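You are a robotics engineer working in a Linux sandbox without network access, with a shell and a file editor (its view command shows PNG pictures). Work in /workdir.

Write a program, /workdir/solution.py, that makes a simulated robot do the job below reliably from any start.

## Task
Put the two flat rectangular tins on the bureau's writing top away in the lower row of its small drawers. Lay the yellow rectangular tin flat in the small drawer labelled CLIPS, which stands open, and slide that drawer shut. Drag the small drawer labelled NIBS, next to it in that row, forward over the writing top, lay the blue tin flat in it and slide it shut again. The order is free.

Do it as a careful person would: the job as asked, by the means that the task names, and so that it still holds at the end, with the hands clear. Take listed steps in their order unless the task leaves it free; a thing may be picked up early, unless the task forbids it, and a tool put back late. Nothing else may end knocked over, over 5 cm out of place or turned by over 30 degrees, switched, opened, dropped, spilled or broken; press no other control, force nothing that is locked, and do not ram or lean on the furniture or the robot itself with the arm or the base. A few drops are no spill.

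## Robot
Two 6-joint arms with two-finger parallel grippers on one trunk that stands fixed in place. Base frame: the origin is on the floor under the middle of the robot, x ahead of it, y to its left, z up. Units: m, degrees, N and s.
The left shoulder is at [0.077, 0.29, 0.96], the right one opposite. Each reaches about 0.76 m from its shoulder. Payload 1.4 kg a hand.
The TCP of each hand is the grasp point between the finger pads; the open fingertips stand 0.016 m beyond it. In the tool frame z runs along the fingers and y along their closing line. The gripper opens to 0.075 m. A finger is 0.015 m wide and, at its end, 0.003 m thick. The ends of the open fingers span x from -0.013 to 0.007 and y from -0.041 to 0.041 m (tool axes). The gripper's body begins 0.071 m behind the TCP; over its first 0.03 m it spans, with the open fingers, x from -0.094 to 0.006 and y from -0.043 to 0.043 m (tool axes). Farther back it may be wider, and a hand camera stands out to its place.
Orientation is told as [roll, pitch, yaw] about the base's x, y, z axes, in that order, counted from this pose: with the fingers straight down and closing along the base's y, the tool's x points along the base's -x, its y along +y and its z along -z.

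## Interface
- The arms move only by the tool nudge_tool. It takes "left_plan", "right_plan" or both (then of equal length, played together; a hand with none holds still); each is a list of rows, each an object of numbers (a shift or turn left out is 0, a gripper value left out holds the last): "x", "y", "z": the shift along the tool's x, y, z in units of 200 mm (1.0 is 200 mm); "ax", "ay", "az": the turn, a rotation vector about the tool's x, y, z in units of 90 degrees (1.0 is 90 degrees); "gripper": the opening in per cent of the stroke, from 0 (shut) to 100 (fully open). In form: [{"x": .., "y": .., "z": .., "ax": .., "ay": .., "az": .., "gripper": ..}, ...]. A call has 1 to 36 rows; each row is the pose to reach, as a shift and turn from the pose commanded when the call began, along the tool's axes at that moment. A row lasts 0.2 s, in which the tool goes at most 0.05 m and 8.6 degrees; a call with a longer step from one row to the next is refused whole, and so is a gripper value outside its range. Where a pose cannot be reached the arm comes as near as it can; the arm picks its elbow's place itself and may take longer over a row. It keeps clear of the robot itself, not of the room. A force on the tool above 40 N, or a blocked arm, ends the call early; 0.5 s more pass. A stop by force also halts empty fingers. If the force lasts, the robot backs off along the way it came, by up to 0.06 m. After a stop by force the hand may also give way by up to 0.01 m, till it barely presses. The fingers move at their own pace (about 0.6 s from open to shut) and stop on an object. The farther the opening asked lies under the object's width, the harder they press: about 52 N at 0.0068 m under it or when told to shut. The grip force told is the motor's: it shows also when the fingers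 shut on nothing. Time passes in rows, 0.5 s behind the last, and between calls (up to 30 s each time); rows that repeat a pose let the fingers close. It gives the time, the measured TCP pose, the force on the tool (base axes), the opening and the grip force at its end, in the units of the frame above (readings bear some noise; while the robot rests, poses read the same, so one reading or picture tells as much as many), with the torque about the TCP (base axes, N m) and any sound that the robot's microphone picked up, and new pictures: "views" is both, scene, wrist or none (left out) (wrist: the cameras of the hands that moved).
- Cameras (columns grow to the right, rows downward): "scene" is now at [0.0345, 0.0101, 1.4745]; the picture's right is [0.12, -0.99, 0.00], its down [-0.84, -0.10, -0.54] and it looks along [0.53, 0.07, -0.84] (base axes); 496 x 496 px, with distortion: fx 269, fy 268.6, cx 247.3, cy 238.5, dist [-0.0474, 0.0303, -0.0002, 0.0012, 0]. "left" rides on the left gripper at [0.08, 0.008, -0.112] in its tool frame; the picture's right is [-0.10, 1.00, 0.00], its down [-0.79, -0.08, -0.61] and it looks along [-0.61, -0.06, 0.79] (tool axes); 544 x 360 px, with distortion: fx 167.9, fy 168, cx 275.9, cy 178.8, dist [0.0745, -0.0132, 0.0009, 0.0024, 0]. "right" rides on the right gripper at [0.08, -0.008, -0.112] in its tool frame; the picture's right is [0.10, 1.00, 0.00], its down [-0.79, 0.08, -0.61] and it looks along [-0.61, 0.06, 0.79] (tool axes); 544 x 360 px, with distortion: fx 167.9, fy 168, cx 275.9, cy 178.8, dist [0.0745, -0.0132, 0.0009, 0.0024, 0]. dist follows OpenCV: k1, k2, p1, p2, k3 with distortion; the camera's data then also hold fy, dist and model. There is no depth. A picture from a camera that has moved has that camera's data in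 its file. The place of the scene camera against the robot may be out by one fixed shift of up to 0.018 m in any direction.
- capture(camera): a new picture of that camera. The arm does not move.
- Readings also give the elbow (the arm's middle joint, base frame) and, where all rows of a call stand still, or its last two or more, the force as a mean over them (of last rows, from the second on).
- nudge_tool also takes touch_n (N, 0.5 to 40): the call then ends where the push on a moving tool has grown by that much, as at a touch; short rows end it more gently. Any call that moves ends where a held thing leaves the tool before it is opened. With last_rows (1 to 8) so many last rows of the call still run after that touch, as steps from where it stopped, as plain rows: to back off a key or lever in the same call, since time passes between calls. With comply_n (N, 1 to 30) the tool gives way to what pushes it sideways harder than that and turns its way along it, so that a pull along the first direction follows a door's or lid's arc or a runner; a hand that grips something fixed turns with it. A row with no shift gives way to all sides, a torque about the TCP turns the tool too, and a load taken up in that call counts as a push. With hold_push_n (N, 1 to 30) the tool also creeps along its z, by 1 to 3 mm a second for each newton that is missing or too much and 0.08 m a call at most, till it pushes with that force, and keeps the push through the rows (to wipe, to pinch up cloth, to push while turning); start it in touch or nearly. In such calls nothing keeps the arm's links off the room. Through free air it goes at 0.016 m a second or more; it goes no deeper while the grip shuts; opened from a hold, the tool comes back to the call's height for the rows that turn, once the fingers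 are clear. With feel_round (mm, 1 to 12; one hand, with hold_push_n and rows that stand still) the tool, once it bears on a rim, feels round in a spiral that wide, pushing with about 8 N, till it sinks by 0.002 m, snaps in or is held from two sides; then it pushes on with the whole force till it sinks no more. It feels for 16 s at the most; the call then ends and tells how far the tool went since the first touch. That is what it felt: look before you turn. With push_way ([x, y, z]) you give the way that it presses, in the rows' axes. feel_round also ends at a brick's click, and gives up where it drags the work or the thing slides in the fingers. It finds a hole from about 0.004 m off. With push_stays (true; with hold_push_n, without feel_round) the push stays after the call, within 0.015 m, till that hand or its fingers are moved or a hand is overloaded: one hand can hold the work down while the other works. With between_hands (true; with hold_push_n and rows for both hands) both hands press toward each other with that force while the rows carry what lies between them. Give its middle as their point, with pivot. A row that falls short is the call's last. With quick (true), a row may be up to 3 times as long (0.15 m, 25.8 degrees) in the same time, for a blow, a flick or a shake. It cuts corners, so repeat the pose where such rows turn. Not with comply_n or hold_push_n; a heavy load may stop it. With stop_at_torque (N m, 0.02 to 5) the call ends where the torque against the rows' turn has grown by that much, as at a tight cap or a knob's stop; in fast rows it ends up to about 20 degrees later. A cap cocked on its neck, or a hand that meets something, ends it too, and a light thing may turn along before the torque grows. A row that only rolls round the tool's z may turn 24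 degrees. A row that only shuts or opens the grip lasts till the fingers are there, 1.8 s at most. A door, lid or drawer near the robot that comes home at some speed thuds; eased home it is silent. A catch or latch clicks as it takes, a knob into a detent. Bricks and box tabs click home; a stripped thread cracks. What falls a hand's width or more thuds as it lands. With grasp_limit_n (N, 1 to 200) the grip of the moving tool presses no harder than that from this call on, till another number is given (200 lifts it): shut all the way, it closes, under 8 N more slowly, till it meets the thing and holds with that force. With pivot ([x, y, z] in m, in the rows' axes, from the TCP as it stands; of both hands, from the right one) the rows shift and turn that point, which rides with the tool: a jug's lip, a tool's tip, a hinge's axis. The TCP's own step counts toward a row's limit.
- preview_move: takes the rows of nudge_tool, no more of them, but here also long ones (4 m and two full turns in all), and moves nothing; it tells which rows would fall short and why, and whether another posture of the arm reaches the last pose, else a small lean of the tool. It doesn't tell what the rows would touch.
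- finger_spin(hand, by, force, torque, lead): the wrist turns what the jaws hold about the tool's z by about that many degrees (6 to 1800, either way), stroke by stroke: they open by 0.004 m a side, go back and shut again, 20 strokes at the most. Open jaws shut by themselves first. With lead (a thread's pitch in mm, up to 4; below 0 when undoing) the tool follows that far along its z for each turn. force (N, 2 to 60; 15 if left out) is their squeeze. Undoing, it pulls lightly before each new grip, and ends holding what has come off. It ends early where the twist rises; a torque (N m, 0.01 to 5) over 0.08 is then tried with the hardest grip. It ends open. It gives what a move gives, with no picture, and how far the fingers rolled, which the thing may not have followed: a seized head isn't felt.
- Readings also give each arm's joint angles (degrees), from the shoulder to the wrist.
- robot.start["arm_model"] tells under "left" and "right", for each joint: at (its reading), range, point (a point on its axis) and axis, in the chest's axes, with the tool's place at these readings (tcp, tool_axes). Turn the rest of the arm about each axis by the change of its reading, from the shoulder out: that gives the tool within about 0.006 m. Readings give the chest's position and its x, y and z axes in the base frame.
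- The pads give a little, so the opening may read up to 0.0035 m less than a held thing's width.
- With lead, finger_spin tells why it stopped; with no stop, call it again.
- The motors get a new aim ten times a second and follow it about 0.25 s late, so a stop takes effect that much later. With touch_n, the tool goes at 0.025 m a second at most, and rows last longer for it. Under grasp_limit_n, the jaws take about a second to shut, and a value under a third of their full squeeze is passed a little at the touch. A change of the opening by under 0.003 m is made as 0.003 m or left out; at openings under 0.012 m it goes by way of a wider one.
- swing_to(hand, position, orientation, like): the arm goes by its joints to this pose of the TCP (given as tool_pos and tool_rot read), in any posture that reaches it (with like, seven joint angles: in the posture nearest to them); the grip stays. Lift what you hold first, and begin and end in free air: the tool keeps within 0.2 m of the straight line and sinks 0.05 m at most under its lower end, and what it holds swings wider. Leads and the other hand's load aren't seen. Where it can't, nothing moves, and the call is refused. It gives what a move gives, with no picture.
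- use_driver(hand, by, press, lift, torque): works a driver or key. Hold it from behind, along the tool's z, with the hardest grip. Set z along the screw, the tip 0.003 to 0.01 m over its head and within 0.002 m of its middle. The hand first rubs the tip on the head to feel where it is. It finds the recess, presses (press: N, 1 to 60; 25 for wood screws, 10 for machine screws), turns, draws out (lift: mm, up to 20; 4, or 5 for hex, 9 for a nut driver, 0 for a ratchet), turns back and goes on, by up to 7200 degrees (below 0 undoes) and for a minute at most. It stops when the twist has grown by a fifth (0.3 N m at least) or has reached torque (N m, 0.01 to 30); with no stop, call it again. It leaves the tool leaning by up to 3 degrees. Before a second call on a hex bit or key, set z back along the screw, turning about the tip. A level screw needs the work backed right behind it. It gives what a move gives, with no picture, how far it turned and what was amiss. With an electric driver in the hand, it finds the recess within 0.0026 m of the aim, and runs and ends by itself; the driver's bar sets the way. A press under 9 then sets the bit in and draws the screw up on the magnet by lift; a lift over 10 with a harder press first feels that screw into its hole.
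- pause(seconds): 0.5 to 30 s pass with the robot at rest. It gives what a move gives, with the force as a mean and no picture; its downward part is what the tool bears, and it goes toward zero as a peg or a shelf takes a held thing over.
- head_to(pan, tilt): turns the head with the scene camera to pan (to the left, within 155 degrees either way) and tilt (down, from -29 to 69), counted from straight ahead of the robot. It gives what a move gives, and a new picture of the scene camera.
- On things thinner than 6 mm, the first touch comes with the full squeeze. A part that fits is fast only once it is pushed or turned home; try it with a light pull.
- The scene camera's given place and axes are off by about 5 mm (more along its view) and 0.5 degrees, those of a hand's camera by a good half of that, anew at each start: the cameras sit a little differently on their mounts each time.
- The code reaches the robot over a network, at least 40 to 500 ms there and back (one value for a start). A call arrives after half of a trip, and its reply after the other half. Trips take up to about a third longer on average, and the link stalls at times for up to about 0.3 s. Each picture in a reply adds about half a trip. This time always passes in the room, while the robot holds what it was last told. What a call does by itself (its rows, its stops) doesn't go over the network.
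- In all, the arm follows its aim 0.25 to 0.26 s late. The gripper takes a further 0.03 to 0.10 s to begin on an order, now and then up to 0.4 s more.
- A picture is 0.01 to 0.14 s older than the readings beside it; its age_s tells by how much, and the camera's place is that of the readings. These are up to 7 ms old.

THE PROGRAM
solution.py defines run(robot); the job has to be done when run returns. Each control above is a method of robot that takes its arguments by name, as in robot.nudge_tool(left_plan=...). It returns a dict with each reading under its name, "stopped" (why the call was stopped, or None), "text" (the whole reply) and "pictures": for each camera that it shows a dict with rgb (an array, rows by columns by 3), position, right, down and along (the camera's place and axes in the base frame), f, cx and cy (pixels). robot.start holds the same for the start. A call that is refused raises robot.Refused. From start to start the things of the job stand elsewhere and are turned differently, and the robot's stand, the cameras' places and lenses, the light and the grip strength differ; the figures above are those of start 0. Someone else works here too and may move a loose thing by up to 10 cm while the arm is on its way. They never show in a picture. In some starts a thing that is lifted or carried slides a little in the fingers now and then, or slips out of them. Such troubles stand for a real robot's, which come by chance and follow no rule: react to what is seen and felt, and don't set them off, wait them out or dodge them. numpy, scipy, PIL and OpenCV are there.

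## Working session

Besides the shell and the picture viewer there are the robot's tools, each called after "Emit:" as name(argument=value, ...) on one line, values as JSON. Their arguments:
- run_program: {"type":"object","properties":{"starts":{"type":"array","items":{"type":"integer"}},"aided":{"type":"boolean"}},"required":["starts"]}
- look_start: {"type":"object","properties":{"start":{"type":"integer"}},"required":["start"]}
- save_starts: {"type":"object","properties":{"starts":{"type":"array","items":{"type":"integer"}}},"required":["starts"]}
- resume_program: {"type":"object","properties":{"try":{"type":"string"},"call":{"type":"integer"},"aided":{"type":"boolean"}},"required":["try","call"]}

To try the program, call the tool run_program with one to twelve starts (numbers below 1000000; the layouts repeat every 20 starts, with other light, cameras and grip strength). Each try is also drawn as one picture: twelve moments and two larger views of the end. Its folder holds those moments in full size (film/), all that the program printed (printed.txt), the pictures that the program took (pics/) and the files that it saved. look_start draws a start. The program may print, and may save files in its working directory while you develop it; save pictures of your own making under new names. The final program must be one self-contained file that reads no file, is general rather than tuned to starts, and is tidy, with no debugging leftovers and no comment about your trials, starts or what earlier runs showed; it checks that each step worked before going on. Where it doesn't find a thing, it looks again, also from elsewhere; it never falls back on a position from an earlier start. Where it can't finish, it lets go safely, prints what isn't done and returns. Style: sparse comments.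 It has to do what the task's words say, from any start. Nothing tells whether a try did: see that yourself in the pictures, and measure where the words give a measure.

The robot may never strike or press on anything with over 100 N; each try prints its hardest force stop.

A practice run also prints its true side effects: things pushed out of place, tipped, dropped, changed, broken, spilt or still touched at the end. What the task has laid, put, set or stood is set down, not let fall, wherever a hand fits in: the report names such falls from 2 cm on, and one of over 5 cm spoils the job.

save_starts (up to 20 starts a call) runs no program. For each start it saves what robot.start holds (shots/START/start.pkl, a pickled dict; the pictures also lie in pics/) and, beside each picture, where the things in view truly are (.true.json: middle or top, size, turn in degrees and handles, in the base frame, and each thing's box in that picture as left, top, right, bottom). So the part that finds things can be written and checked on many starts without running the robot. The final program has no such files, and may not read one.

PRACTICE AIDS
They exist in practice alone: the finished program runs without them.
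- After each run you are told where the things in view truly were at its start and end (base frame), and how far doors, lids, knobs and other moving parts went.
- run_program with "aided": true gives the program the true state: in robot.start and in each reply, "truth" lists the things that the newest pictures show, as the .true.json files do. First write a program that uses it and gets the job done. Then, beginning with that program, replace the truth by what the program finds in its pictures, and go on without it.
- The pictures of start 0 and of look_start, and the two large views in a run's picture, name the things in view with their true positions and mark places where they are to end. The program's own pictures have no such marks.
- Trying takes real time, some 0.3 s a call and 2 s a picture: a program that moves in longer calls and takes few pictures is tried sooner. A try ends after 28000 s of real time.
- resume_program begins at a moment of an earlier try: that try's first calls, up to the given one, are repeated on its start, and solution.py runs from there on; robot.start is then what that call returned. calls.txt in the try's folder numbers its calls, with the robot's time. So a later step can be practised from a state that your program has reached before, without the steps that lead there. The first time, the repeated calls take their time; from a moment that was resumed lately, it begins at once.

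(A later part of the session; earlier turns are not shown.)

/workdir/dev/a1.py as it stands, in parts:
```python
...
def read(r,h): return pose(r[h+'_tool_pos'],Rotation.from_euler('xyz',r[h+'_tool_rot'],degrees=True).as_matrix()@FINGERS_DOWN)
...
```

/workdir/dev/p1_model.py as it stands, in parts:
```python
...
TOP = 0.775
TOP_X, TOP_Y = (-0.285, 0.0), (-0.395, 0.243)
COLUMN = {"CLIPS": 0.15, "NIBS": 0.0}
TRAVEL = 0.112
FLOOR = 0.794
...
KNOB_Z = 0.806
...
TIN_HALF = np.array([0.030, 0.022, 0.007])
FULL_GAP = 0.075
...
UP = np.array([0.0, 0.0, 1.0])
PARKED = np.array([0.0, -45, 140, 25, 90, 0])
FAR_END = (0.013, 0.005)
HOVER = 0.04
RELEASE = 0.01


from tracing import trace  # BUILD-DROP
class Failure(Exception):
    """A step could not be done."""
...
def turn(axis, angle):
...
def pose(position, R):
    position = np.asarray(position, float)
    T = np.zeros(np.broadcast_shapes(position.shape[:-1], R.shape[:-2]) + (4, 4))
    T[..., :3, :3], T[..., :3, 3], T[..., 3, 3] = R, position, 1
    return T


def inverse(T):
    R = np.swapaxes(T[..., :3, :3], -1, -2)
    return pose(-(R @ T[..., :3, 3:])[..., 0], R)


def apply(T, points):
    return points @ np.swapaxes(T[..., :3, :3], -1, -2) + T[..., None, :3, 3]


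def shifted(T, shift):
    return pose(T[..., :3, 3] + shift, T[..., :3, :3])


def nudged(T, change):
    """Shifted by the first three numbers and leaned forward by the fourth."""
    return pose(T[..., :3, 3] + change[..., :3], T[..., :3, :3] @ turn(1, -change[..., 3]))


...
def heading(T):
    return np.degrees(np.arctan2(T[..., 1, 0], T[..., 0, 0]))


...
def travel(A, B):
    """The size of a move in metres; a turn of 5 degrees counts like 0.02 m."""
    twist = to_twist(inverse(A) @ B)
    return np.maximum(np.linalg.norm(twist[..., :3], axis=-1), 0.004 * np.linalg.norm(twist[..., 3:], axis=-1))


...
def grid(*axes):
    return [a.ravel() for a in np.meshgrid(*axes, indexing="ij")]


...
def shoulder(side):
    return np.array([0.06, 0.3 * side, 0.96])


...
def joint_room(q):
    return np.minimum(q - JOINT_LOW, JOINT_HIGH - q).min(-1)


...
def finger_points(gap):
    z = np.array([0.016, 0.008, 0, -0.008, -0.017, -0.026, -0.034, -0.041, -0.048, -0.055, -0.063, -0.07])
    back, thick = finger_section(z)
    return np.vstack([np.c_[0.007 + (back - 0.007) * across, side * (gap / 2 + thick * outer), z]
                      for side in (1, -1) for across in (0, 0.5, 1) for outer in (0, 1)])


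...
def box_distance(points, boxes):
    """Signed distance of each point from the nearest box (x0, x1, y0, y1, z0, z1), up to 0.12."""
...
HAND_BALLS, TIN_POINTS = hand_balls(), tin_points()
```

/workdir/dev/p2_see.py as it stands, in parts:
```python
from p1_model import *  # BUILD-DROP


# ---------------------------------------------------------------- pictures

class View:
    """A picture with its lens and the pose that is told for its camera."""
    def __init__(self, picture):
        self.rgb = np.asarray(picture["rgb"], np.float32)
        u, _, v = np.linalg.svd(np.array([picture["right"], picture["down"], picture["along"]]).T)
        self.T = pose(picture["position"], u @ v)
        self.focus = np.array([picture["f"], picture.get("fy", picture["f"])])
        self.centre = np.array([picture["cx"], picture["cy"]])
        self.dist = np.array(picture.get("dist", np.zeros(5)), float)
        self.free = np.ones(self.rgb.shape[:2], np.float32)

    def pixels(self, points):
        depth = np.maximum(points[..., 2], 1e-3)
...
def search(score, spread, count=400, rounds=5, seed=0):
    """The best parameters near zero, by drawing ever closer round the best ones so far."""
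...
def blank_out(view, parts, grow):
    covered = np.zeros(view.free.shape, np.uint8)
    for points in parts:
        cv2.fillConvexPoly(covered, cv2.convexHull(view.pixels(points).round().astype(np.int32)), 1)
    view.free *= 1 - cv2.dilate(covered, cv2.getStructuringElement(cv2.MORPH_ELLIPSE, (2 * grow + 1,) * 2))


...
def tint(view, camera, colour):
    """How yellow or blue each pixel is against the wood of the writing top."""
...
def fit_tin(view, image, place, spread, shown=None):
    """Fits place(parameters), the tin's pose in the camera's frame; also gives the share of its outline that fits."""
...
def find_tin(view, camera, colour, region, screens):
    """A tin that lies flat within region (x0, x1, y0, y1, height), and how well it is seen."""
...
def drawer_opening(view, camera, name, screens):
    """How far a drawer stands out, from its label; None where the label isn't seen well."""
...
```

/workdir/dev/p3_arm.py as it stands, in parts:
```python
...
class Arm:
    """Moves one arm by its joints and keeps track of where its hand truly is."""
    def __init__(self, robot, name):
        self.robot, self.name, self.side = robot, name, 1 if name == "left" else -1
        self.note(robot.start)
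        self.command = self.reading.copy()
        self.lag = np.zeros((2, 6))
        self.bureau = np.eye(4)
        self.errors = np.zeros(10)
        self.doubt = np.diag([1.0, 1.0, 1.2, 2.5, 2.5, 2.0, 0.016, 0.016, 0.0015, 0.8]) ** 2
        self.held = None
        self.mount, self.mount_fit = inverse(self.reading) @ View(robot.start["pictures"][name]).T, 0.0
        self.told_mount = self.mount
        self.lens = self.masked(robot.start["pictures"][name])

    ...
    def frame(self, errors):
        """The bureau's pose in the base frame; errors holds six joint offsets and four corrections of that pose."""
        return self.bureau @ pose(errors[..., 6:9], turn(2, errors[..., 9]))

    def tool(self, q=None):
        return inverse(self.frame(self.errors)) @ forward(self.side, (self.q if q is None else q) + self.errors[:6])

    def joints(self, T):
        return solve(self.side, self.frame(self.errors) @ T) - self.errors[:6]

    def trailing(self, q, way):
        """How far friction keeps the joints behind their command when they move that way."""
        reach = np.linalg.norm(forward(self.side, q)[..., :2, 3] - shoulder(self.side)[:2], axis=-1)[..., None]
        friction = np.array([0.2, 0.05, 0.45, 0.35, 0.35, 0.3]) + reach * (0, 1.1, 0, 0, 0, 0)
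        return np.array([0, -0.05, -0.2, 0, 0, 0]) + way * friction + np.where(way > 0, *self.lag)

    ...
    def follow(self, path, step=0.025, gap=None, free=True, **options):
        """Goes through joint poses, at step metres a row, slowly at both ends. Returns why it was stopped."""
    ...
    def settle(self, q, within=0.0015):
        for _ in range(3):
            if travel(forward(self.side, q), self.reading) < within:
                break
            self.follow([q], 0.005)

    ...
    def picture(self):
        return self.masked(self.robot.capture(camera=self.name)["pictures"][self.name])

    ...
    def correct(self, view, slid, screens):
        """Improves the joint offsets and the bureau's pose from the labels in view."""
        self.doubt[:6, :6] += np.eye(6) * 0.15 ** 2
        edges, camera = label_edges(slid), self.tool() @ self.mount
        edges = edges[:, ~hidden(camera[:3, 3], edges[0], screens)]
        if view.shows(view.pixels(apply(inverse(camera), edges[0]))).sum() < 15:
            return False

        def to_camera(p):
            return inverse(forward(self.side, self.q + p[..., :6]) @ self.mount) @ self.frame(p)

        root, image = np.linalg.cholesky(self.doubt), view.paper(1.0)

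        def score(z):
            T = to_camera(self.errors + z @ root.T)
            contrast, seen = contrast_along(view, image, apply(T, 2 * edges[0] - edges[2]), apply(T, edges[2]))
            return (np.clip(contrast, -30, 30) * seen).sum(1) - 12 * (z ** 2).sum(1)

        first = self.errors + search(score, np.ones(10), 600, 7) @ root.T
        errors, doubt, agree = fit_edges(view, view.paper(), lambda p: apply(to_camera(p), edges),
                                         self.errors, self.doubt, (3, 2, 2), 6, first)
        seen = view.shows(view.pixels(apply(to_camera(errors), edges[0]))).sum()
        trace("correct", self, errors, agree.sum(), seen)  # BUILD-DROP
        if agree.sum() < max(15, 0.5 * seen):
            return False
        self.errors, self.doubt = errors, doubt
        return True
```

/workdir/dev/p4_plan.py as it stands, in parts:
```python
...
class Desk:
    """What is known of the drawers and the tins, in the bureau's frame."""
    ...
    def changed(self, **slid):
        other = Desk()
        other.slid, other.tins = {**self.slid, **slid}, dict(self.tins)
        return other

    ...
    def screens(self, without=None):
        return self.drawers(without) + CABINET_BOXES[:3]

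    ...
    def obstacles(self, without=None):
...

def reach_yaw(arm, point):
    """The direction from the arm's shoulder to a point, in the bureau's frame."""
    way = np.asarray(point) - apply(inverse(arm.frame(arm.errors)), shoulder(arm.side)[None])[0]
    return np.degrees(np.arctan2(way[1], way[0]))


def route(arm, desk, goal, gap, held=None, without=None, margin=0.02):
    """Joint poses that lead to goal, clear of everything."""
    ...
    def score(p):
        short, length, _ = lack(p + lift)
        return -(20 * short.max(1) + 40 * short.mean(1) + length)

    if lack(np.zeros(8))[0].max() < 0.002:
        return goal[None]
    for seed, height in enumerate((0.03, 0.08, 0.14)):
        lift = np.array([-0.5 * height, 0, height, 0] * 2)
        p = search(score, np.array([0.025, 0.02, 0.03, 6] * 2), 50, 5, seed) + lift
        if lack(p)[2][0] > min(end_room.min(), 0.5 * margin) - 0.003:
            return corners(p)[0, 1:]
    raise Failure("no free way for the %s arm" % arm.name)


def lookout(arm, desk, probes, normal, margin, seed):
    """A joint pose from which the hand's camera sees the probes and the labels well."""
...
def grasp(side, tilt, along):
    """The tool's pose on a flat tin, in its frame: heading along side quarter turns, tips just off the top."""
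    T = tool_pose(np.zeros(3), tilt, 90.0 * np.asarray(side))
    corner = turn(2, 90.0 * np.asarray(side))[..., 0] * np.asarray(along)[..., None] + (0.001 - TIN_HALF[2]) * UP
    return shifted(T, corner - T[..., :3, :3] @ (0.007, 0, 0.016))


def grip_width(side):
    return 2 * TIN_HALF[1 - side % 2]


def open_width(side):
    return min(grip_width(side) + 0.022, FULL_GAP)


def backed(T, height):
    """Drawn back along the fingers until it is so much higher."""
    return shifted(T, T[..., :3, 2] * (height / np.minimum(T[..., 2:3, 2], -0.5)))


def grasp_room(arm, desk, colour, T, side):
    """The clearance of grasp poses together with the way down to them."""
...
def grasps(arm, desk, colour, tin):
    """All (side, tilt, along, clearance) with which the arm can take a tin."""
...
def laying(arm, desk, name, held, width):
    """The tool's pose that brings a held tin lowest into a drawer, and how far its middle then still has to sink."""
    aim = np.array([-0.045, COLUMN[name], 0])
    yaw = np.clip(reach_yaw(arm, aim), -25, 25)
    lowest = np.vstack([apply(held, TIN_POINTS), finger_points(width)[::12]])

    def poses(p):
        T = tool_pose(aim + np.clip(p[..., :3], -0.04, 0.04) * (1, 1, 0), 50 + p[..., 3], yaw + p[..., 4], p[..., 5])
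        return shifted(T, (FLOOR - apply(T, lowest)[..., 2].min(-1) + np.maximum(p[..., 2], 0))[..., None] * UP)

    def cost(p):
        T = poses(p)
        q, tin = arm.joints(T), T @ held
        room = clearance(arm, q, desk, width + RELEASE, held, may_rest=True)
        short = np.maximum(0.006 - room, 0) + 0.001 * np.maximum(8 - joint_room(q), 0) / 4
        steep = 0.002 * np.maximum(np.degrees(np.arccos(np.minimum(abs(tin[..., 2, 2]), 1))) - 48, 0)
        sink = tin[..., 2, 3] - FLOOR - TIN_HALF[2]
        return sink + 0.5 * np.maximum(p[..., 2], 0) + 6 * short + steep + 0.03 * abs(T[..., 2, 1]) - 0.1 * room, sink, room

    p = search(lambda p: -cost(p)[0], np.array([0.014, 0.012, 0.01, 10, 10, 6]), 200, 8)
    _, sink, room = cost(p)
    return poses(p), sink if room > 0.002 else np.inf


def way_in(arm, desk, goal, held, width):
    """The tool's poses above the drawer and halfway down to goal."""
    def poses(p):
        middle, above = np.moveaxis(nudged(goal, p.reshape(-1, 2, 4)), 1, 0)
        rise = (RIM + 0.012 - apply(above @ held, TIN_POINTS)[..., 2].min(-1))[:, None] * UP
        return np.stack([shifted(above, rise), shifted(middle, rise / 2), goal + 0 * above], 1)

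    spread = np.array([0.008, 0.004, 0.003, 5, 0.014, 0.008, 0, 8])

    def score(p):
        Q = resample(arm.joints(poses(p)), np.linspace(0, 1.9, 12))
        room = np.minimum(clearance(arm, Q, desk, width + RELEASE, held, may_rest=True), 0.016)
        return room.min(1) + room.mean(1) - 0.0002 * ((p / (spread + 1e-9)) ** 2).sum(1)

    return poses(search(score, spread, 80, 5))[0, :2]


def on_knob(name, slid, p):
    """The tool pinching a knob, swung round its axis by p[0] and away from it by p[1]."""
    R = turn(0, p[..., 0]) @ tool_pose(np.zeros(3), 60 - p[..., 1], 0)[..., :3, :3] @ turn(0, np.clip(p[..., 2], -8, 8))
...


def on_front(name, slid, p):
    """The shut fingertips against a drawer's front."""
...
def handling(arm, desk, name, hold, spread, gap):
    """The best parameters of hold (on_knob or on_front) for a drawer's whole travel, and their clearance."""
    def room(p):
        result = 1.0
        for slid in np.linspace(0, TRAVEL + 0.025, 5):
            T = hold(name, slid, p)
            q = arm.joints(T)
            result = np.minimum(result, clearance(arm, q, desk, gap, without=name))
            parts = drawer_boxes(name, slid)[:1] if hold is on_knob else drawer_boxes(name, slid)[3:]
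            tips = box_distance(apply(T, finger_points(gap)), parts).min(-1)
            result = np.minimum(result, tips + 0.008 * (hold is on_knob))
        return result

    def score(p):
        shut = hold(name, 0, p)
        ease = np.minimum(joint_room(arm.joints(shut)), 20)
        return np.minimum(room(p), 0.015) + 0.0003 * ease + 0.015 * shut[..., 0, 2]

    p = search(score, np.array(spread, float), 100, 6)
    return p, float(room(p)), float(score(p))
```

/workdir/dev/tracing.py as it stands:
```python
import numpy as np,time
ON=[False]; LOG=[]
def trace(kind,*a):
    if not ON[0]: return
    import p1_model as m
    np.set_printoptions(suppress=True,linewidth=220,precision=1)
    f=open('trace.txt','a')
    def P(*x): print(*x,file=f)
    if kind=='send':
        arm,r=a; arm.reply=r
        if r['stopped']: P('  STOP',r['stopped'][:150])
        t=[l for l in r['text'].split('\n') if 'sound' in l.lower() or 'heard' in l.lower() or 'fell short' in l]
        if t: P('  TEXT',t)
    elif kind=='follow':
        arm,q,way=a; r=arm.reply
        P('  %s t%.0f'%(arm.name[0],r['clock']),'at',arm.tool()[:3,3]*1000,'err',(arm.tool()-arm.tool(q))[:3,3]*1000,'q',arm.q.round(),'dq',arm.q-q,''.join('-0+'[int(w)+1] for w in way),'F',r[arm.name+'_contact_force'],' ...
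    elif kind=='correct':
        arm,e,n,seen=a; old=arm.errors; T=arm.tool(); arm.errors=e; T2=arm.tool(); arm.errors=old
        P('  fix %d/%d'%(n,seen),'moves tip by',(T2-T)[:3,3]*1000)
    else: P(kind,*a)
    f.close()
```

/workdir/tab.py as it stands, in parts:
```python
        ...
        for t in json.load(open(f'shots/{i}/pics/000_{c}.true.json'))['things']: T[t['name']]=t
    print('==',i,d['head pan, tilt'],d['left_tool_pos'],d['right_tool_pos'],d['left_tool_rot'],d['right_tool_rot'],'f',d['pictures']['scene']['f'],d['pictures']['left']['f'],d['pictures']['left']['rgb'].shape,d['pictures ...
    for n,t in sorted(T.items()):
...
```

```bash
cd /workdir/dev && python3 - <<'E'
s=open('p4_plan.py').read()
s=s.replace('''def reach_yaw(''','''def evolve(score, spread, count, rounds, seed=0):
    """The best parameters near zero, by differential evolution."""
    rng = np.random.default_rng(seed)
    pool = rng.normal(size=(2 * count, len(spread))) * spread
    pool[0] = 0
    scores = score(pool)
    for _ in range(rounds):
        order = np.argsort(-scores)[:count]
        pool, scores = pool[order], scores[order]
        good, a, b = (pool[rng.integers(n, size=count)] for n in (count // 6, count, count))
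        trial = pool + rng.uniform(0.4, 0.9, (count, 1)) * (good - pool + a - b)
        results = score(trial)
        pool[results > scores], scores = trial[results > scores], np.maximum(scores, results)
    return pool[np.argmax(scores)]


def reach_yaw(''')
s=s.replace("p = search(score, np.array([0.025, 0.02, 0.03, 6] * 2), 50, 5, seed) + lift","p = evolve(score, np.array([0.025, 0.02, 0.03, 6] * 2), 24, 8, seed) + lift")
s=s.replace("short = np.maximum(0.006 - room, 0) + 0.001 * np.maximum(8 - joint_room(q), 0) / 4","short = np.maximum(0.0045 - room, 0) + 0.0003 * np.maximum(6 - joint_room(q), 0)\n        short += 0.1 * np.maximum(apply(tin, TIN_POINTS)[..., 0].max(-1) + 0.018, 0)")
s=s.replace("p = search(lambda p: -cost(p)[0], np.array([0.014, 0.012, 0.01, 10, 10, 6]), 200, 8)","p = evolve(lambda p: -cost(p)[0], np.array([0.014, 0.012, 0.01, 10, 10, 6]), 48, 35)")
s=s.replace("spread = np.array([0.008, 0.004, 0.003, 5, 0.014, 0.008, 0, 8])","spread = np.array([0.012, 0.005, 0.012, 6, 0.016, 0.008, 0, 9])")
s=s.replace("- 0.0002 * ((p / (spread + 1e-9)) ** 2).sum(1)","- 0.0001 * ((p / (spread + 1e-9)) ** 2).sum(1)")
s=s.replace("return room.min(1) + room.mean(1) -","return 3 * np.minimum(room - np.linspace(0.004, 0, 12), 0.008).min(1) + room.mean(1) -")
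s=s.replace("poses(search(score, spread, 80, 5))[0, :2]","poses(evolve(score, spread, 36, 25))[0, :2]")
s=s.replace("p = search(score, np.array(spread, float), 100, 6)","p = evolve(score, np.array(spread, float), 36, 14)")
open('p4_plan.py','w').write(s)
E
python3 b1.py
```

```text
0 CLIPS l [20.9 20.5 21.9 23.  25.6 28.2] [-40.5 166.4 841.3] tilt 55 yaw -1 slope -1 j3 33 in 4.6 0.9s
0 NIBS r [22.1 22.8 23.7 25.2 28.4  inf] [-46.5 -15.  844. ] tilt 54 yaw 11 slope 5 j3 33 in 4.4 1.0s
2 CLIPS r [19.4 18.5 19.  20.5 22.3 25.6] [-40.6 133.4 839.2] tilt 53 yaw 1 slope 0 j3 33 in 5.1 0.9s
2 NIBS r [17.  15.4 13.8 12.7  8.7  3.7] [-33.3  -6.9 816.4] tilt 47 yaw -0 slope 0 j3 33 in 3.5 1.0s
12 CLIPS l [32.9 33.9 33.6 34.2 36.7  inf] [-56.5 169.6 855. ] tilt 60 yaw -16 slope -7 j3 33 in 4.5 0.9s
12 CLIPS r [29.  30.3 30.1 31.7 34.1  inf] [-52.  129.9 851.1] tilt 58 yaw 13 slope 6 j3 33 in 4.5 0.9s
12 NIBS r [18.2 16.6 15.3 16.7 10.9  9. ] [-29.5  -6.8 822.3] tilt 53 yaw -0 slope -0 j3 34 in 3.1 1.0s
15 CLIPS l [17.7 16.1 14.8 16.5 10.2  6.7] [-30.2 155.6 819.8] tilt 51 yaw -0 slope -0 j3 33 in 3.4 0.9s
15 NIBS l [27.  26.5 27.9 28.8  inf  inf] [-44.8  14.9 847.4] tilt 58 yaw -12 slope -5 j3 33 in 4.9 1.0s
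5 CLIPS l [17.7 16.  14.9 14.  10.4  7.8] [-30.2 156.9 820.9] tilt 51 yaw -0 slope -0 j3 33 in 2.9 0.8s
5 CLIPS r [22.4 21.5 22.8 23.9 27.8 27.9] [-43.2 143.8 842.2] tilt 55 yaw 18 slope 7 j3 34 in 4.6 0.9s
5 NIBS l [35.6 36.3 36.4 36.4  inf  inf] [-56.5  23.5 857.8] tilt 61 yaw -27 slope -7 j3 33 in 4.4 1.0s
5 NIBS r [15.8 13.8 11.7  9.9  5.6  1.1] [-37.3   3.3 813.2] tilt 42 yaw 0 slope 0 j3 36 in 3.2 1.0s
11 CLIPS l [15.  13.1 11.   8.8  5.5  1.1] [-37.3 148.9 813.2] tilt 42 yaw -0 slope -0 j3 59 in 3.1 0.8s
11 NIBS l [17.1 15.9 14.2 12.7  9.1  3. ] [-34.1   6.8 815.5] tilt 46 yaw -0 slope -0 j3 40 in 2.8 0.9s
11 NIBS r [30.  29.6 31.7 32.3 35.8  inf] [-50.9 -11.6 850.4] tilt 59 yaw 25 slope 10 j3 33 in 4.5 0.9s
1 CLIPS r [15.4 13.1 11.   8.8  5.5  1.1] [-37.4 151.5 813.2] tilt 42 yaw 0 slope 0 j3 97 in 2.5 0.8s
1 NIBS r [15.4 13.5 11.3  9.4  5.5  1.1] [-37.4   2.6 813.1] tilt 42 yaw 0 slope 0 j3 113 in 2.5 1.1s
7 CLIPS r [15.  13.  11.   8.8  5.5  1.1] [-37.4 148.1 813.1] tilt 42 yaw 0 slope 0 j3 58 in 2.7 0.9s
7 NIBS r [15.4 13.1 11.1  8.8  5.5  1.1] [-37.4   6.8 813.1] tilt 42 yaw -0 slope -0 j3 89 in 2.6 1.0s
8 CLIPS r [23.8 22.9 21.8 22.2 25.5  inf] [-45.9 156.7 840.9] tilt 55 yaw 32 slope 13 j3 34 in 2.5 0.9s
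8 NIBS r [15.  13.1 11.   8.8  5.6  1.1] [-37.3   2.  813.2] tilt 42 yaw -0 slope 0 j3 64 in 2.0 1.1s
19 CLIPS r [23.4 22.7 20.5 20.4 22.9 25.7] [-46.1 160.6 837.9] tilt 53 yaw 32 slope 16 j3 34 in 0.6 0.9s
19 NIBS r [15.2 13.1 11.   8.8  5.6  1.2] [-37.3   5.1 813.3] tilt 42 yaw 0 slope 0 j3 66 in 2.3 1.1s
```

```bash
cd /workdir/dev && cat > p5_job.py <<'E'
from p4_plan import *  # BUILD-DROP


# ---------------------------------------------------------------- the job

class Setback(Failure):
    """A step went wrong in a way that a fresh look and another try may mend."""


class Job:
    def __init__(self, robot):
        self.robot = robot
        self.arms = [Arm(robot, "left"), Arm(robot, "right")]
        self.desk = Desk()
        self.active = None
        self.sinks = {}

    # ------------------------------------------------------------ moving and looking

    def find_bureau(self):
        for arm in self.arms:
            arm.follow([PARKED], 0.03)
        pan = self.robot.start["head pan, tilt"][0]
        nearer = self.arms[0 if pan > 0 else 1]
        for count, swing in enumerate((0, 0, 0, -40, 40, -80, 80, -130, 130)):
            if count == 1:
                nearer.follow([PARKED + (60, 0, 0, 0, 0, 0)], 0.03)
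            reply = self.robot.head_to(pan=float(np.clip(pan + swing, -150, 150)), tilt=35.0 if count == 2 else 48.0)
            bureau, labels = find_bureau(View(reply["pictures"]["scene"]))
            trace("bureau", bureau[:2, 3] * 1000, heading(bureau), labels)  # BUILD-DROP
            if labels >= 4:
                for arm in self.arms:
                    arm.bureau = bureau
                self.active = nearer if count else None
                return
        raise Failure("the bureau was not found")

    def move(self, arm, q, gap=None, without=None, step=0.025):
        """Takes an arm through free air to a joint pose, with the other one parked."""
        if self.active not in (None, arm):
            self.move(self.active, PARKED, FULL_GAP)
        self.active = arm
        margin = 0.02 if arm.located else 0.04
        path = route(arm, self.desk, q, max(gap or 0, arm.gap), arm.held, without, margin)
        self.check(arm, arm.follow(path, step, gap))

    def check(self, arm, stopped):
        if arm.held is not None and arm.gap < arm.width - 0.007:
            arm.held = None
            raise Setback("the tin slipped out of the fingers")
        if stopped:
            raise Setback(stopped)

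    def look(self, arm, carried=None):
        """Takes a picture and brings the hand's pose, the drawers and a carried tin up to date."""
        view, desk = arm.picture(), self.desk
        if carried:
            self.see_held(arm, view, carried)
        if arm.correct(view, list(desk.slid.values()), desk.screens()):
            for name in COLUMN:
                slid = drawer_opening(view, arm.tool() @ arm.mount, name, desk.screens(name))
                if slid is not None:
                    desk.slid[name] = float(np.clip(slid, 0, TRAVEL))
                view.openings[name] = slid
            trace("  drawers", view.openings)  # BUILD-DROP
        return view

    def see_held(self, arm, view, colour):
        tip = pose((0, 0, 0.01), np.eye(3))

        def held(p):
            return nudged(tip, p) @ inverse(tip) @ arm.held

        image = tint(view, arm.tool() @ arm.mount, colour)
        p, fits, seen = fit_tin(view, image, lambda p: inverse(arm.mount) @ held(p), np.array([0.004, 0.001, 0.003, 7]))
        trace("  held", p * (1000, 1000, 1000, 1), round(fits, 2), round(seen, 2))  # BUILD-DROP
        if fits > 0.7 and seen > 0.3:
            arm.held = held(p)
        blank_out(view, [apply(inverse(arm.mount) @ arm.held, TIN_POINTS)], 3)

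    def spot(self, arm, view, colour):
        tin, _ = find_tin(view, arm.tool() @ arm.mount, colour, (*TOP_X, *TOP_Y, TOP), self.desk.screens())
        trace("  spot", colour, None if tin is None else (tin[:3, 3] * 1000, round(heading(tin), 1)))  # BUILD-DROP
        if tin is not None:
            self.desk.tins[colour] = tin
        return tin

    def look_round(self, probes, normal, tries):
        """Yields pictures of the probes from one place after another."""
        middle = probes.mean(0)
        arms = sorted(self.arms, key=lambda arm: arm.distance(middle) - 0.06 * (arm is self.active))
        arms = [arm for arm in arms if arm is arms[0] or arm.distance(middle) < 0.72]
        for count in range(tries):
            arm = arms[count // 2 % len(arms)]
            self.move(arm, lookout(arm, self.desk, probes, normal, 0.03 if arm.located else 0.06, count), FULL_GAP)
            view = self.look(arm)
            if arm.located:
                yield arm, view

    def survey(self, colour):
        """Looks for a tin on the writing top."""
        last = self.desk.tins.pop(colour, None)
        for centre, half in (((-0.2, 0.07), (0.06, 0.15)), ((-0.14, -0.05), (0.13, 0.28))):
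            x, y = grid(*(np.linspace(c - h, c + h, 6) for c, h in zip(centre, half)))
            for arm, view in self.look_round(np.c_[x, y, 0 * x + TOP + 0.01], UP, 2):
                for other in self.loose:
                    self.spot(arm, view, other)
                if colour in self.desk.tins:
                    return True
        return False

    def ready(self, arm):
        """Lets an arm find its true pose before it works near anything."""
        for count in range(4):
            if arm.located:
                return
            x, y = grid((-0.2, -0.1), (0, 0.15))
            self.move(arm, lookout(arm, self.desk, np.c_[x, y, 0 * x + TOP], UP, 0.06, count), FULL_GAP)
            self.look(arm)
        raise Failure("the %s hand does not see the drawers" % arm.name)

    # ------------------------------------------------------------ choosing grasps

    def sink(self, arm, name, side, tilt, along):
        """How far a tin held that way would be let sink in the drawer."""
        key = arm.name, name, side % 2, tilt, round(along, 4)
        if arm.distance((-0.05, COLUMN[name], FLOOR)) > 0.74:
            return np.inf
        if key not in self.sinks:
            bare = self.desk.changed(**{name: TRAVEL})
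            bare.tins = {}
            self.sinks[key] = laying(arm, bare, name, inverse(grasp(side, tilt, along)), grip_width(side))[1]
        return self.sinks[key]

    def best_grasp(self, colour, name):
        """The least sink, with its arm and grasp, for a tin where it lies now."""
        desk, options = self.desk.changed(**{name: TRAVEL}), [(np.inf, None, None)]
        for arm in self.arms:
            found = grasps(arm, desk, colour, desk.tins[colour])
            for side in range(4):
                own = sorted((-along, tilt) for s, tilt, along, _ in found if s == side and 10 <= tilt <= 40)
                own = [(side, tilt, -along) for along, tilt in own if along == own[0][0]]
                for grip in {own[0], own[len(own) // 2], own[-1]} if own else ():
                    options.append((self.sink(arm, name, *grip) + 0.003 * (side % 2), arm, grip))
        return min(options, key=lambda option: option[0])

    def best_place(self, colour, name):
        """The least sink after setting the tin down elsewhere, with the arm, grasp and place for that."""
        desk, tin = self.desk.changed(**{name: TRAVEL}), self.desk.tins[colour]
        x, y, yaw = grid(np.arange(-0.245, -0.16, 0.015), np.arange(-0.11, 0.2, 0.025), np.arange(-180, 180, 15.0))
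        places = pose(np.c_[x, y, 0 * x + TOP + TIN_HALF[2]], turn(2, yaw))
        corners = apply(places, TIN_POINTS)
        free = box_distance(corners, desk.obstacles(colour)).min(1) > 0.025
        places = places[free & (corners[..., 0].min(1) > TOP_X[0] + 0.012) & (corners[..., 1].max(1) < TOP_Y[1] - 0.025)]
        value = np.full(len(places), np.inf)
        for arm in self.arms:
            for tilt in (10.0, 15.0, 20.0, 25.0, 30.0):
                sink = self.sink(arm, name, 0, tilt, FAR_END[0])
                for side in (0, 2):
                    better = np.flatnonzero(value > sink)
                    T = places[better] @ grasp(side, tilt, FAR_END[0])
                    # The place has to do also if the tin ends up a little off.
                    easy = joint_room(arm.joints(T)) > 14
                    value[better[easy][grasp_room(arm, desk, colour, T[easy], side) > 0.012]] = sink
        places, value = places[value < 1], value[value < 1]
        way = travel(tin, places)
        options = [(np.inf, np.inf, None, None, None)]
        for arm in self.arms:
            found = grasps(arm, self.desk, colour, tin)
            for side in range(4):
                own = [(0.0001 * tilt + 0.15 * abs(along + 0.005) - 0.5 * min(room, 0.012), tilt, along)
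                       for s, tilt, along, room in found if s == side]
                if own and len(places):
                    cost, tilt, along = min(own)
                    fits = grasp_room(arm, self.desk, colour, places @ grasp(side, tilt, along), side) > 0.008
                    total = np.where(fits, value + cost + 0.01 * way + 0.004 * (side % 2) + 0.002 * (arm is not self.active), np.inf)
                    best = np.argmin(total)
                    options.append((total[best], value[best] if fits[best] else np.inf, arm, (side, tilt, along), places[best]))
        return min(options, key=lambda option: option[0])[1:]

    # ------------------------------------------------------------ tins

    def pick(self, arm, colour, grip):
        self.ready(arm)
        planned, gap = self.desk.tins[colour], open_width(grip[0])
        self.move(arm, arm.joints(backed(planned @ grasp(*grip), HOVER)), gap, colour)
        for height in (0.018, 0.0, None):
            view = self.look(arm)
            tin = self.spot(arm, view, colour)
            if tin is None and height == 0.018:
                del self.desk.tins[colour]
                raise Setback("the tin is no longer there")
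            if tin is not None:
                tin = tin @ pose(np.zeros(3), turn(2, 180 * round((heading(planned) - heading(tin)) / 180)))
                if travel(tin, planned) > (0.025 if height == 0.018 else 0.012):
                    raise Setback("the tin lies elsewhere now")
                planned = tin
            if height is not None:
                q = arm.joints(backed(planned @ grasp(*grip), height))
                self.check(arm, arm.follow([q], 0.01))
                arm.settle(q)
        arm.grip(0)
        arm.width = grip_width(grip[0])
        trace("  gripped", arm.gap)  # BUILD-DROP
        if abs(arm.gap - arm.width + 0.001) > 0.005:
            arm.grip(gap)
            raise Setback("the fingers did not close on the tin")
        held = inverse(arm.tool()) @ planned
        arm.held = inverse(grasp(*grip))
        arm.held[[0, 2], 3] = held[[0, 2], 3]
        del self.desk.tins[colour]
        self.check(arm, arm.follow([arm.joints(backed(arm.tool(), 0.022))], 0.01))
        self.look(arm, colour)

    def let_go(self, arm, gap):
        arm.grip(gap)
        arm.held = None

    def set_down(self, arm, colour, grip, place):
        T = place @ grasp(*grip)
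        self.move(arm, arm.joints(backed(T, 0.022)), step=0.02)
        self.look(arm, colour)
        tin = T @ arm.held
        level = np.degrees(np.arctan2(np.cross(tin[:3, 2], UP) @ T[:3, 1], tin[2, 2]))
        T = nudged(T, np.array([0, 0, 0, -level]))
        lowest = apply(T, np.vstack([apply(arm.held, TIN_POINTS), finger_points(arm.width)]))[:, 2].min()
        T = shifted(T, (TOP - 0.001 - lowest) * UP)
        self.check(arm, arm.follow([arm.joints(T)], 0.008, free=False))
        self.desk.tins[colour] = place
        self.let_go(arm, open_width(grip[0]))
        self.check(arm, arm.follow([arm.joints(backed(T, HOVER))], 0.012))
        self.spot(arm, self.look(arm), colour)

    def lay(self, arm, colour, name):
        planned = None
        for _ in range(3):
            if planned is not None and travel(planned, arm.held) < 0.004:
                break
            planned = arm.held
            goal, sink = laying(arm, self.desk, name, planned, arm.width)
            trace("laying", goal[:3, 3] * 1000, sink * 1000)  # BUILD-DROP
            if sink > 0.044:
                raise Setback("the tin cannot be brought low enough")
            above, middle = way_in(arm, self.desk, goal, planned, arm.width)
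            self.move(arm, arm.joints(above), step=0.02)
            self.look(arm, colour)
        arm.settle(arm.joints(above), 0.002)
        for T in (middle, goal):
            self.check(arm, arm.follow([arm.joints(T)], 0.008, free=T is middle))
            if T is middle:
                self.look(arm, colour)
                arm.settle(arm.joints(T), 0.002)
        self.look(arm, colour)  # BUILD-DROP
        trace("release", (arm.tool() @ arm.held)[:3, 3] * 1000, apply(arm.tool() @ arm.held, TIN_POINTS)[:, 2].min() * 1000)  # BUILD-DROP
        self.let_go(arm, arm.gap + RELEASE)
        arm.follow(arm.joints(np.stack([middle, above])), 0.012)

    def in_drawer(self, colour, name):
        x, y = grid(np.linspace(-0.07, -0.01, 5), COLUMN[name] + np.linspace(-0.035, 0.035, 5))
        region = (-0.095, 0.03, COLUMN[name] - 0.062, COLUMN[name] + 0.062, FLOOR)
        for arm, view in self.look_round(np.c_[x, y, 0 * x + FLOOR + 0.014], UP, 2):
            tin, seen = find_tin(view, arm.tool() @ arm.mount, colour, region, self.desk.screens())
            trace("  inside", None if tin is None else tin[:3, 3] * 1000, seen)  # BUILD-DROP
            if tin is not None:
                return True
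        return False

    # ------------------------------------------------------------ drawers

    def best_hold(self, name, hold, spread, gap):
        arms = [arm for arm in self.arms if arm.distance((-0.02, COLUMN[name], KNOB_Z)) < 0.77]
        options = [(*handling(arm, self.desk, name, hold, spread, gap), arm) for arm in arms]
        trace("hold", [(o[0], round(o[1] * 1000), o[3].name) for o in options])  # BUILD-DROP
        return max(options, key=lambda option: option[2] + 0.002 * (option[3] is self.active), default=(None, -1, -1, None))

    def slide(self, arm, name, poses, start, end):
        for slid in np.linspace(start, end, 5)[1:]:
            self.check(arm, arm.follow([arm.joints(poses(slid))], 0.008, free=False))

    def open(self, name):
        p, room, _, arm = self.best_hold(name, on_knob, (35, 10, 4), KNOB_GAP)
        if room < 0.001:
            raise Failure("the knob of %s is out of reach" % name)
        self.ready(arm)
        for back in (0.04, 0.02, 0):
            T = on_knob(name, self.desk.slid[name], p)
            q = arm.joints(shifted(T, -back * T[:3, 2]))
            if back == 0.04:
                self.move(arm, q, KNOB_GAP)
            else:
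                self.check(arm, arm.follow([q], 0.008))
                arm.settle(q)
            self.look(arm)
        arm.grip(0, 45)
        trace("  knob", arm.gap)  # BUILD-DROP
        self.slide(arm, name, lambda slid: on_knob(name, slid, p), self.desk.slid[name], TRAVEL + 0.004)
        self.desk.slid[name] = TRAVEL
        self.look(arm)  # BUILD-DROP
        arm.grip(KNOB_GAP, 45)
        T = arm.tool()
        arm.follow([arm.joints(shifted(T, -0.035 * T[:3, 2]))], 0.012)
        self.look(arm)

    def shut(self, name):
        p, room, _, arm = self.best_hold(name, on_front, (0.04, 0.01, 10, 20, 25), 0)
        if room < 0.001:
            raise Failure("the front of %s is out of reach" % name)
        self.ready(arm)
        self.move(arm, arm.joints(on_front(name, self.desk.slid[name] + 0.022, p)), 0.0)
        self.look(arm)
        self.slide(arm, name, lambda slid: on_front(name, slid, p), self.desk.slid[name] + 0.022, -0.003)
        self.desk.slid[name] = 0.0
        self.look(arm)  # BUILD-DROP
        arm.follow([arm.joints(on_front(name, 0.04, p))], 0.012)
        self.look(arm)

    # ------------------------------------------------------------ the whole

    def put_away(self, colour, name):
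        moves = 0
        for _ in range(10):
            if colour not in self.desk.tins and not self.survey(colour):
                raise Failure("the %s tin was not found" % colour)
            sink, arm, grip = self.best_grasp(colour, name)
            corners = apply(self.desk.tins[colour], TIN_POINTS)
            is_open = self.desk.slid[name] > TRAVEL - 0.006
            blocks = not is_open and box_distance(corners, [(-0.15, 0, COLUMN[name] - 0.08, COLUMN[name] + 0.08, 0, 1)]).min() < 0.005
            trace("direct", colour, round(sink * 1000, 1), arm and arm.name, grip, blocks)  # BUILD-DROP
            if blocks or sink > 0.018 and moves < 2:
                better, mover, hold, place = self.best_place(colour, name)
                trace("staged", round(better * 1000, 1), mover and mover.name, hold, place is not None and (place[:2, 3] * 1000, heading(place)))  # BUILD-DROP
                if better < (1 if blocks else sink - 0.003):
                    self.pick(mover, colour, hold)
                    self.set_down(mover, colour, hold, place)
                    moves += 1
                    continue
            if not is_open:
                self.open(name)
                continue
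            self.pick(arm, colour, grip)
            self.lay(arm, colour, name)
            self.loose.remove(colour)
            self.in_drawer(colour, name)
            return

    def run(self):
        self.loose = ["yellow", "blue"]
        self.find_bureau()
        for colour, name in (("yellow", "CLIPS"), ("blue", "NIBS")):
            self.put_away(colour, name)
            self.shut(name)
        self.move(self.active, PARKED, FULL_GAP)


def run(robot):
    Job(robot).run()
E
python3 - <<'E'
s=open('p3_arm.py').read()
s=s.replace("        self.held = None\n","        self.located, self.held, self.width = False, None, 0.0\n")
s=s.replace("        self.errors, self.doubt = errors, doubt\n","        self.errors, self.doubt, self.located = errors, doubt, True\n")
s=s.replace("    def trailing(","""    def distance(self, point):
        return np.linalg.norm((apply(self.frame(self.errors), np.array([point]))[0] - shoulder(self.side))[:2])

    def trailing(""")
open('p3_arm.py','w').write(s)
s=open('p2_see.py').read()
s=s.replace("        self.free = np.ones(self.rgb.shape[:2], np.float32)\n","        self.free = np.ones(self.rgb.shape[:2], np.float32)\n        self.openings = {}\n")
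open('p2_see.py','w').write(s)
s=open('p1_model.py').read()
s=s.replace("RELEASE = 0.01\n","RELEASE = 0.01\nKNOB_GAP = 0.042\n")
open('p1_model.py','w').write(s)
E
cat > build.py <<'E'
import sys,re
final='final' in sys.argv
out=[]
for f in ('p1_model','p2_see','p3_arm','p4_plan','p5_job'):
    for l in open(f'/workdir/dev/{f}.py'):
        if 'BUILD-DROP' in l:
            if final or l.startswith('from p'): continue
            if l.startswith('from tracing'):
                l=open('/workdir/dev/tracing.py').read().replace('ON=[False]','ON=[True]').replace('    import p1_model as m\n','')+'\n'
        out.append(l)
s=''.join(out)
s=re.sub(r'\n{4,}','\n\n\n',s)
open('/workdir/solution.py','w').write(s)
compile(s,'s','exec'); print(len(s.split('\n')),'lines')
E
python3 build.py
```

```text
1284 lines
```

Emit:
run_program(starts=[0])

```text
start 0: the program crashed; ended at 23 s after 7 calls; force stops 0; side effects: none; picture: runs/007_start0/film.png
truly, at the start (base frame, m): paper clip tin middle [0.601, 0.007, 0.782], turned -70.0 degrees; clips drawer middle [0.708, 0.086, 0.812], slid to 0.112 (shut 0.0, open 0.112); nibs drawer middle [0.82, -0.064, 0.812], slid to 0.0 (shut 0.0, open 0.112); nib tin middle [0.603, -0.123, 0.782], turned 127.0 degrees; polishing block middle [0.541, -0.33, 0.792], turned -80.0 degrees
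truly, at the end (base frame, m): paper clip tin middle [0.601, 0.007, 0.782], turned -70.0 degrees; pigeon clips top [0.74, 0.086, 0.794], turned 0.0 degrees; clips drawer middle [0.708, 0.086, 0.812], slid to 0.112 (shut 0.0, open 0.112); nibs drawer middle [0.82, -0.064, 0.812], slid to 0.0 (shut 0.0, open 0.112); nib tin middle [0.603, -0.123, 0.782], turned 127.0 degrees; top bureau drawer middle [0.657, -0.14, 0.648], slid to 0.0 (shut 0.0, open 0.304); receipts drawer middle [0.82, -0.064, 0.897], slid to 0.0 (shut 0.0, open 0.112); bills drawer middle [0.82, 0.086, 0.897], slid to 0.0 (shut 0.0, open 0.112); polishing block middle [0.541, -0.33, 0.792], turned -80.0 degrees; sealing wax drawer middle [0.82, -0.214, 0.812], slid to 0.0 (shut 0.0, open 0.112); recipes drawer middle [0.82, -0.214, 0.897], slid to 0.0 (shut 0.0, open 0.112); beeswax tin middle [0.696, -0.33, 0.787], turned -90.0 degrees; soups tin middle [0.85, -0.072, 1.051], turned -85.0 degrees; cakes tin middle [0.853, 0.054, 1.051], turned -94.0 degrees; middle bureau drawer middle [0.654, -0.14, 0.454], slid to 0.0 (shut 0.0, open 0.304); jams tin middle [0.851, -0.208, 1.051], turned -92.0 degrees
truly, parts that move: clips drawer slides from 0 (shut) to 112 (open) mm: 112 at the start, 112 to 112 on the way, 112 at the end; nibs drawer slides from 0 (shut) to 112 (open) mm: 0 at the start, 0 to 0 on the way, 0 at the end; bills drawer slides from 0 (shut) to 112 (open) mm: 0 at the start, 0 to 0 on the way, 0 at the end; receipts drawer slides from 0 (shut) to 112 (open) mm: 0 at the start, 0 to 0 on the way, 0 at the end; left cookbook cupboard door turns from 0 (shut) to 100 (open) degrees: 0 at the start, 0 to 0 on the way, 0 at the end; recipes drawer slides from 0 (shut) to 112 (open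) mm: 0 at the start, 0 to 0 on the way, 0 at the end; top bureau drawer slides from 0 (shut) to 304 (open) mm: 0 at the start, 0 to 0 on the way, 0 at the end; sealing wax drawer slides from 0 (shut) to 112 (open) mm: 0 at the start, 0 to 0 on the way, 0 at the end
Traceback (most recent call last):
  File "solution.py", line 1283, in run
    Job(robot).run()
    ~~~~~~~~~~~~~~^^
  File "solution.py", line 1277, in run
    self.put_away(colour, name)
    ~~~~~~~~~~~~~^^^^^^^^^^^^^^
  File "solution.py", line 1260, in put_away
    self.pick(mover, colour, hold)
    ~~~~~~~~~^^^^^^^^^^^^^^^^^^^^^
  File "solution.py", line 1119, in pick
    raise Setback("the tin is no longer there")
<run_path>.Setback: the tin is no longer there
```

```bash
cd /workdir && ls runs/007_start0 runs/007_start0/pics && cat runs/007_start0/trace.txt && cat runs/007_start0/calls.txt && wc -l dev/p*.py
```

```text
runs/007_start0:
calls.txt
film
film.png
pics
printed.txt
solution.py
trace.txt

runs/007_start0/pics:
000_left.json
000_left.png
000_right.json
000_right.png
000_scene.json
000_scene.png
004_scene.json
004_scene.png
007_left.json
007_left.png
010_left.json
010_left.png
  l t4 at [ 328.1  301.3 1027.8] err [-0.6  1.3  1. ] q [ -0. -45. 140.  25.  90.  -0.] dq [-0.2 -0.2 -0.1  0.2  0.1 -0. ] --+-+- F [1.6, -1.4, 2.0] gap 0.075
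  r t7 at [ 326.9 -301.6 1028.6] err [-1.8 -1.6  1.8] q [ -0. -46. 140.  25.  90.  -0.] dq [-0.1 -0.6 -0.1  0.5  0.4 -0.2] --+-+- F [1.0, 1.5, 2.1] gap 0.075
bureau [765.7 -66.3] 0.13074704657413833 8
  l t16 at [-233.2   80.9  999.3] err [-1.7  1.7  1.7] q [22. 48. 41. 59. 67. 39.] dq [-0.1 -1.3  1.9 -0.9 -0.   0. ] ++-+-+ F [-2.9, 1.1, -1.4] gap 0.075
  fix 158/159 moves tip by [ 1.5 -3.  -0.2]
  drawers {'CLIPS': 0.11170954870927907, 'NIBS': None}
  spot yellow (array([-163.3,   71.5,  782. ]), np.float64(20.8))
  spot blue (array([-159.6,  -59.2,  782. ]), np.float64(38.5))
direct yellow inf None None False
staged 23.4 left (0, np.float64(45.0), np.float64(-0.007000000000000001)) (array([-230.,  190.]), np.float64(0.0))
  l t22 at [-215.8   53.1  819. ] err [ -2.5   0.5 -13.3] q [ 39.  66.  45.  46. 126.  54.] dq [ 0.   1.7 -0.8  0.5 -0.4  0.1] +++-++ F [-2.5, 3.4, 0.5] gap 0.066
  fix 60/65 moves tip by [-1.  -0.  -1.9]
  drawers {'CLIPS': None, 'NIBS': None}
  spot yellow None
1 3.7 s nudge_tool
2 7.4 s nudge_tool
3 9.0 s head_to
4 16.1 s nudge_tool
5 16.5 s capture
6 22.4 s nudge_tool
7 22.9 s capture
  234 dev/p1_model.py
  297 dev/p2_see.py
  137 dev/p3_arm.py
  243 dev/p4_plan.py
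  356 dev/p5_job.py
 1267 total
```

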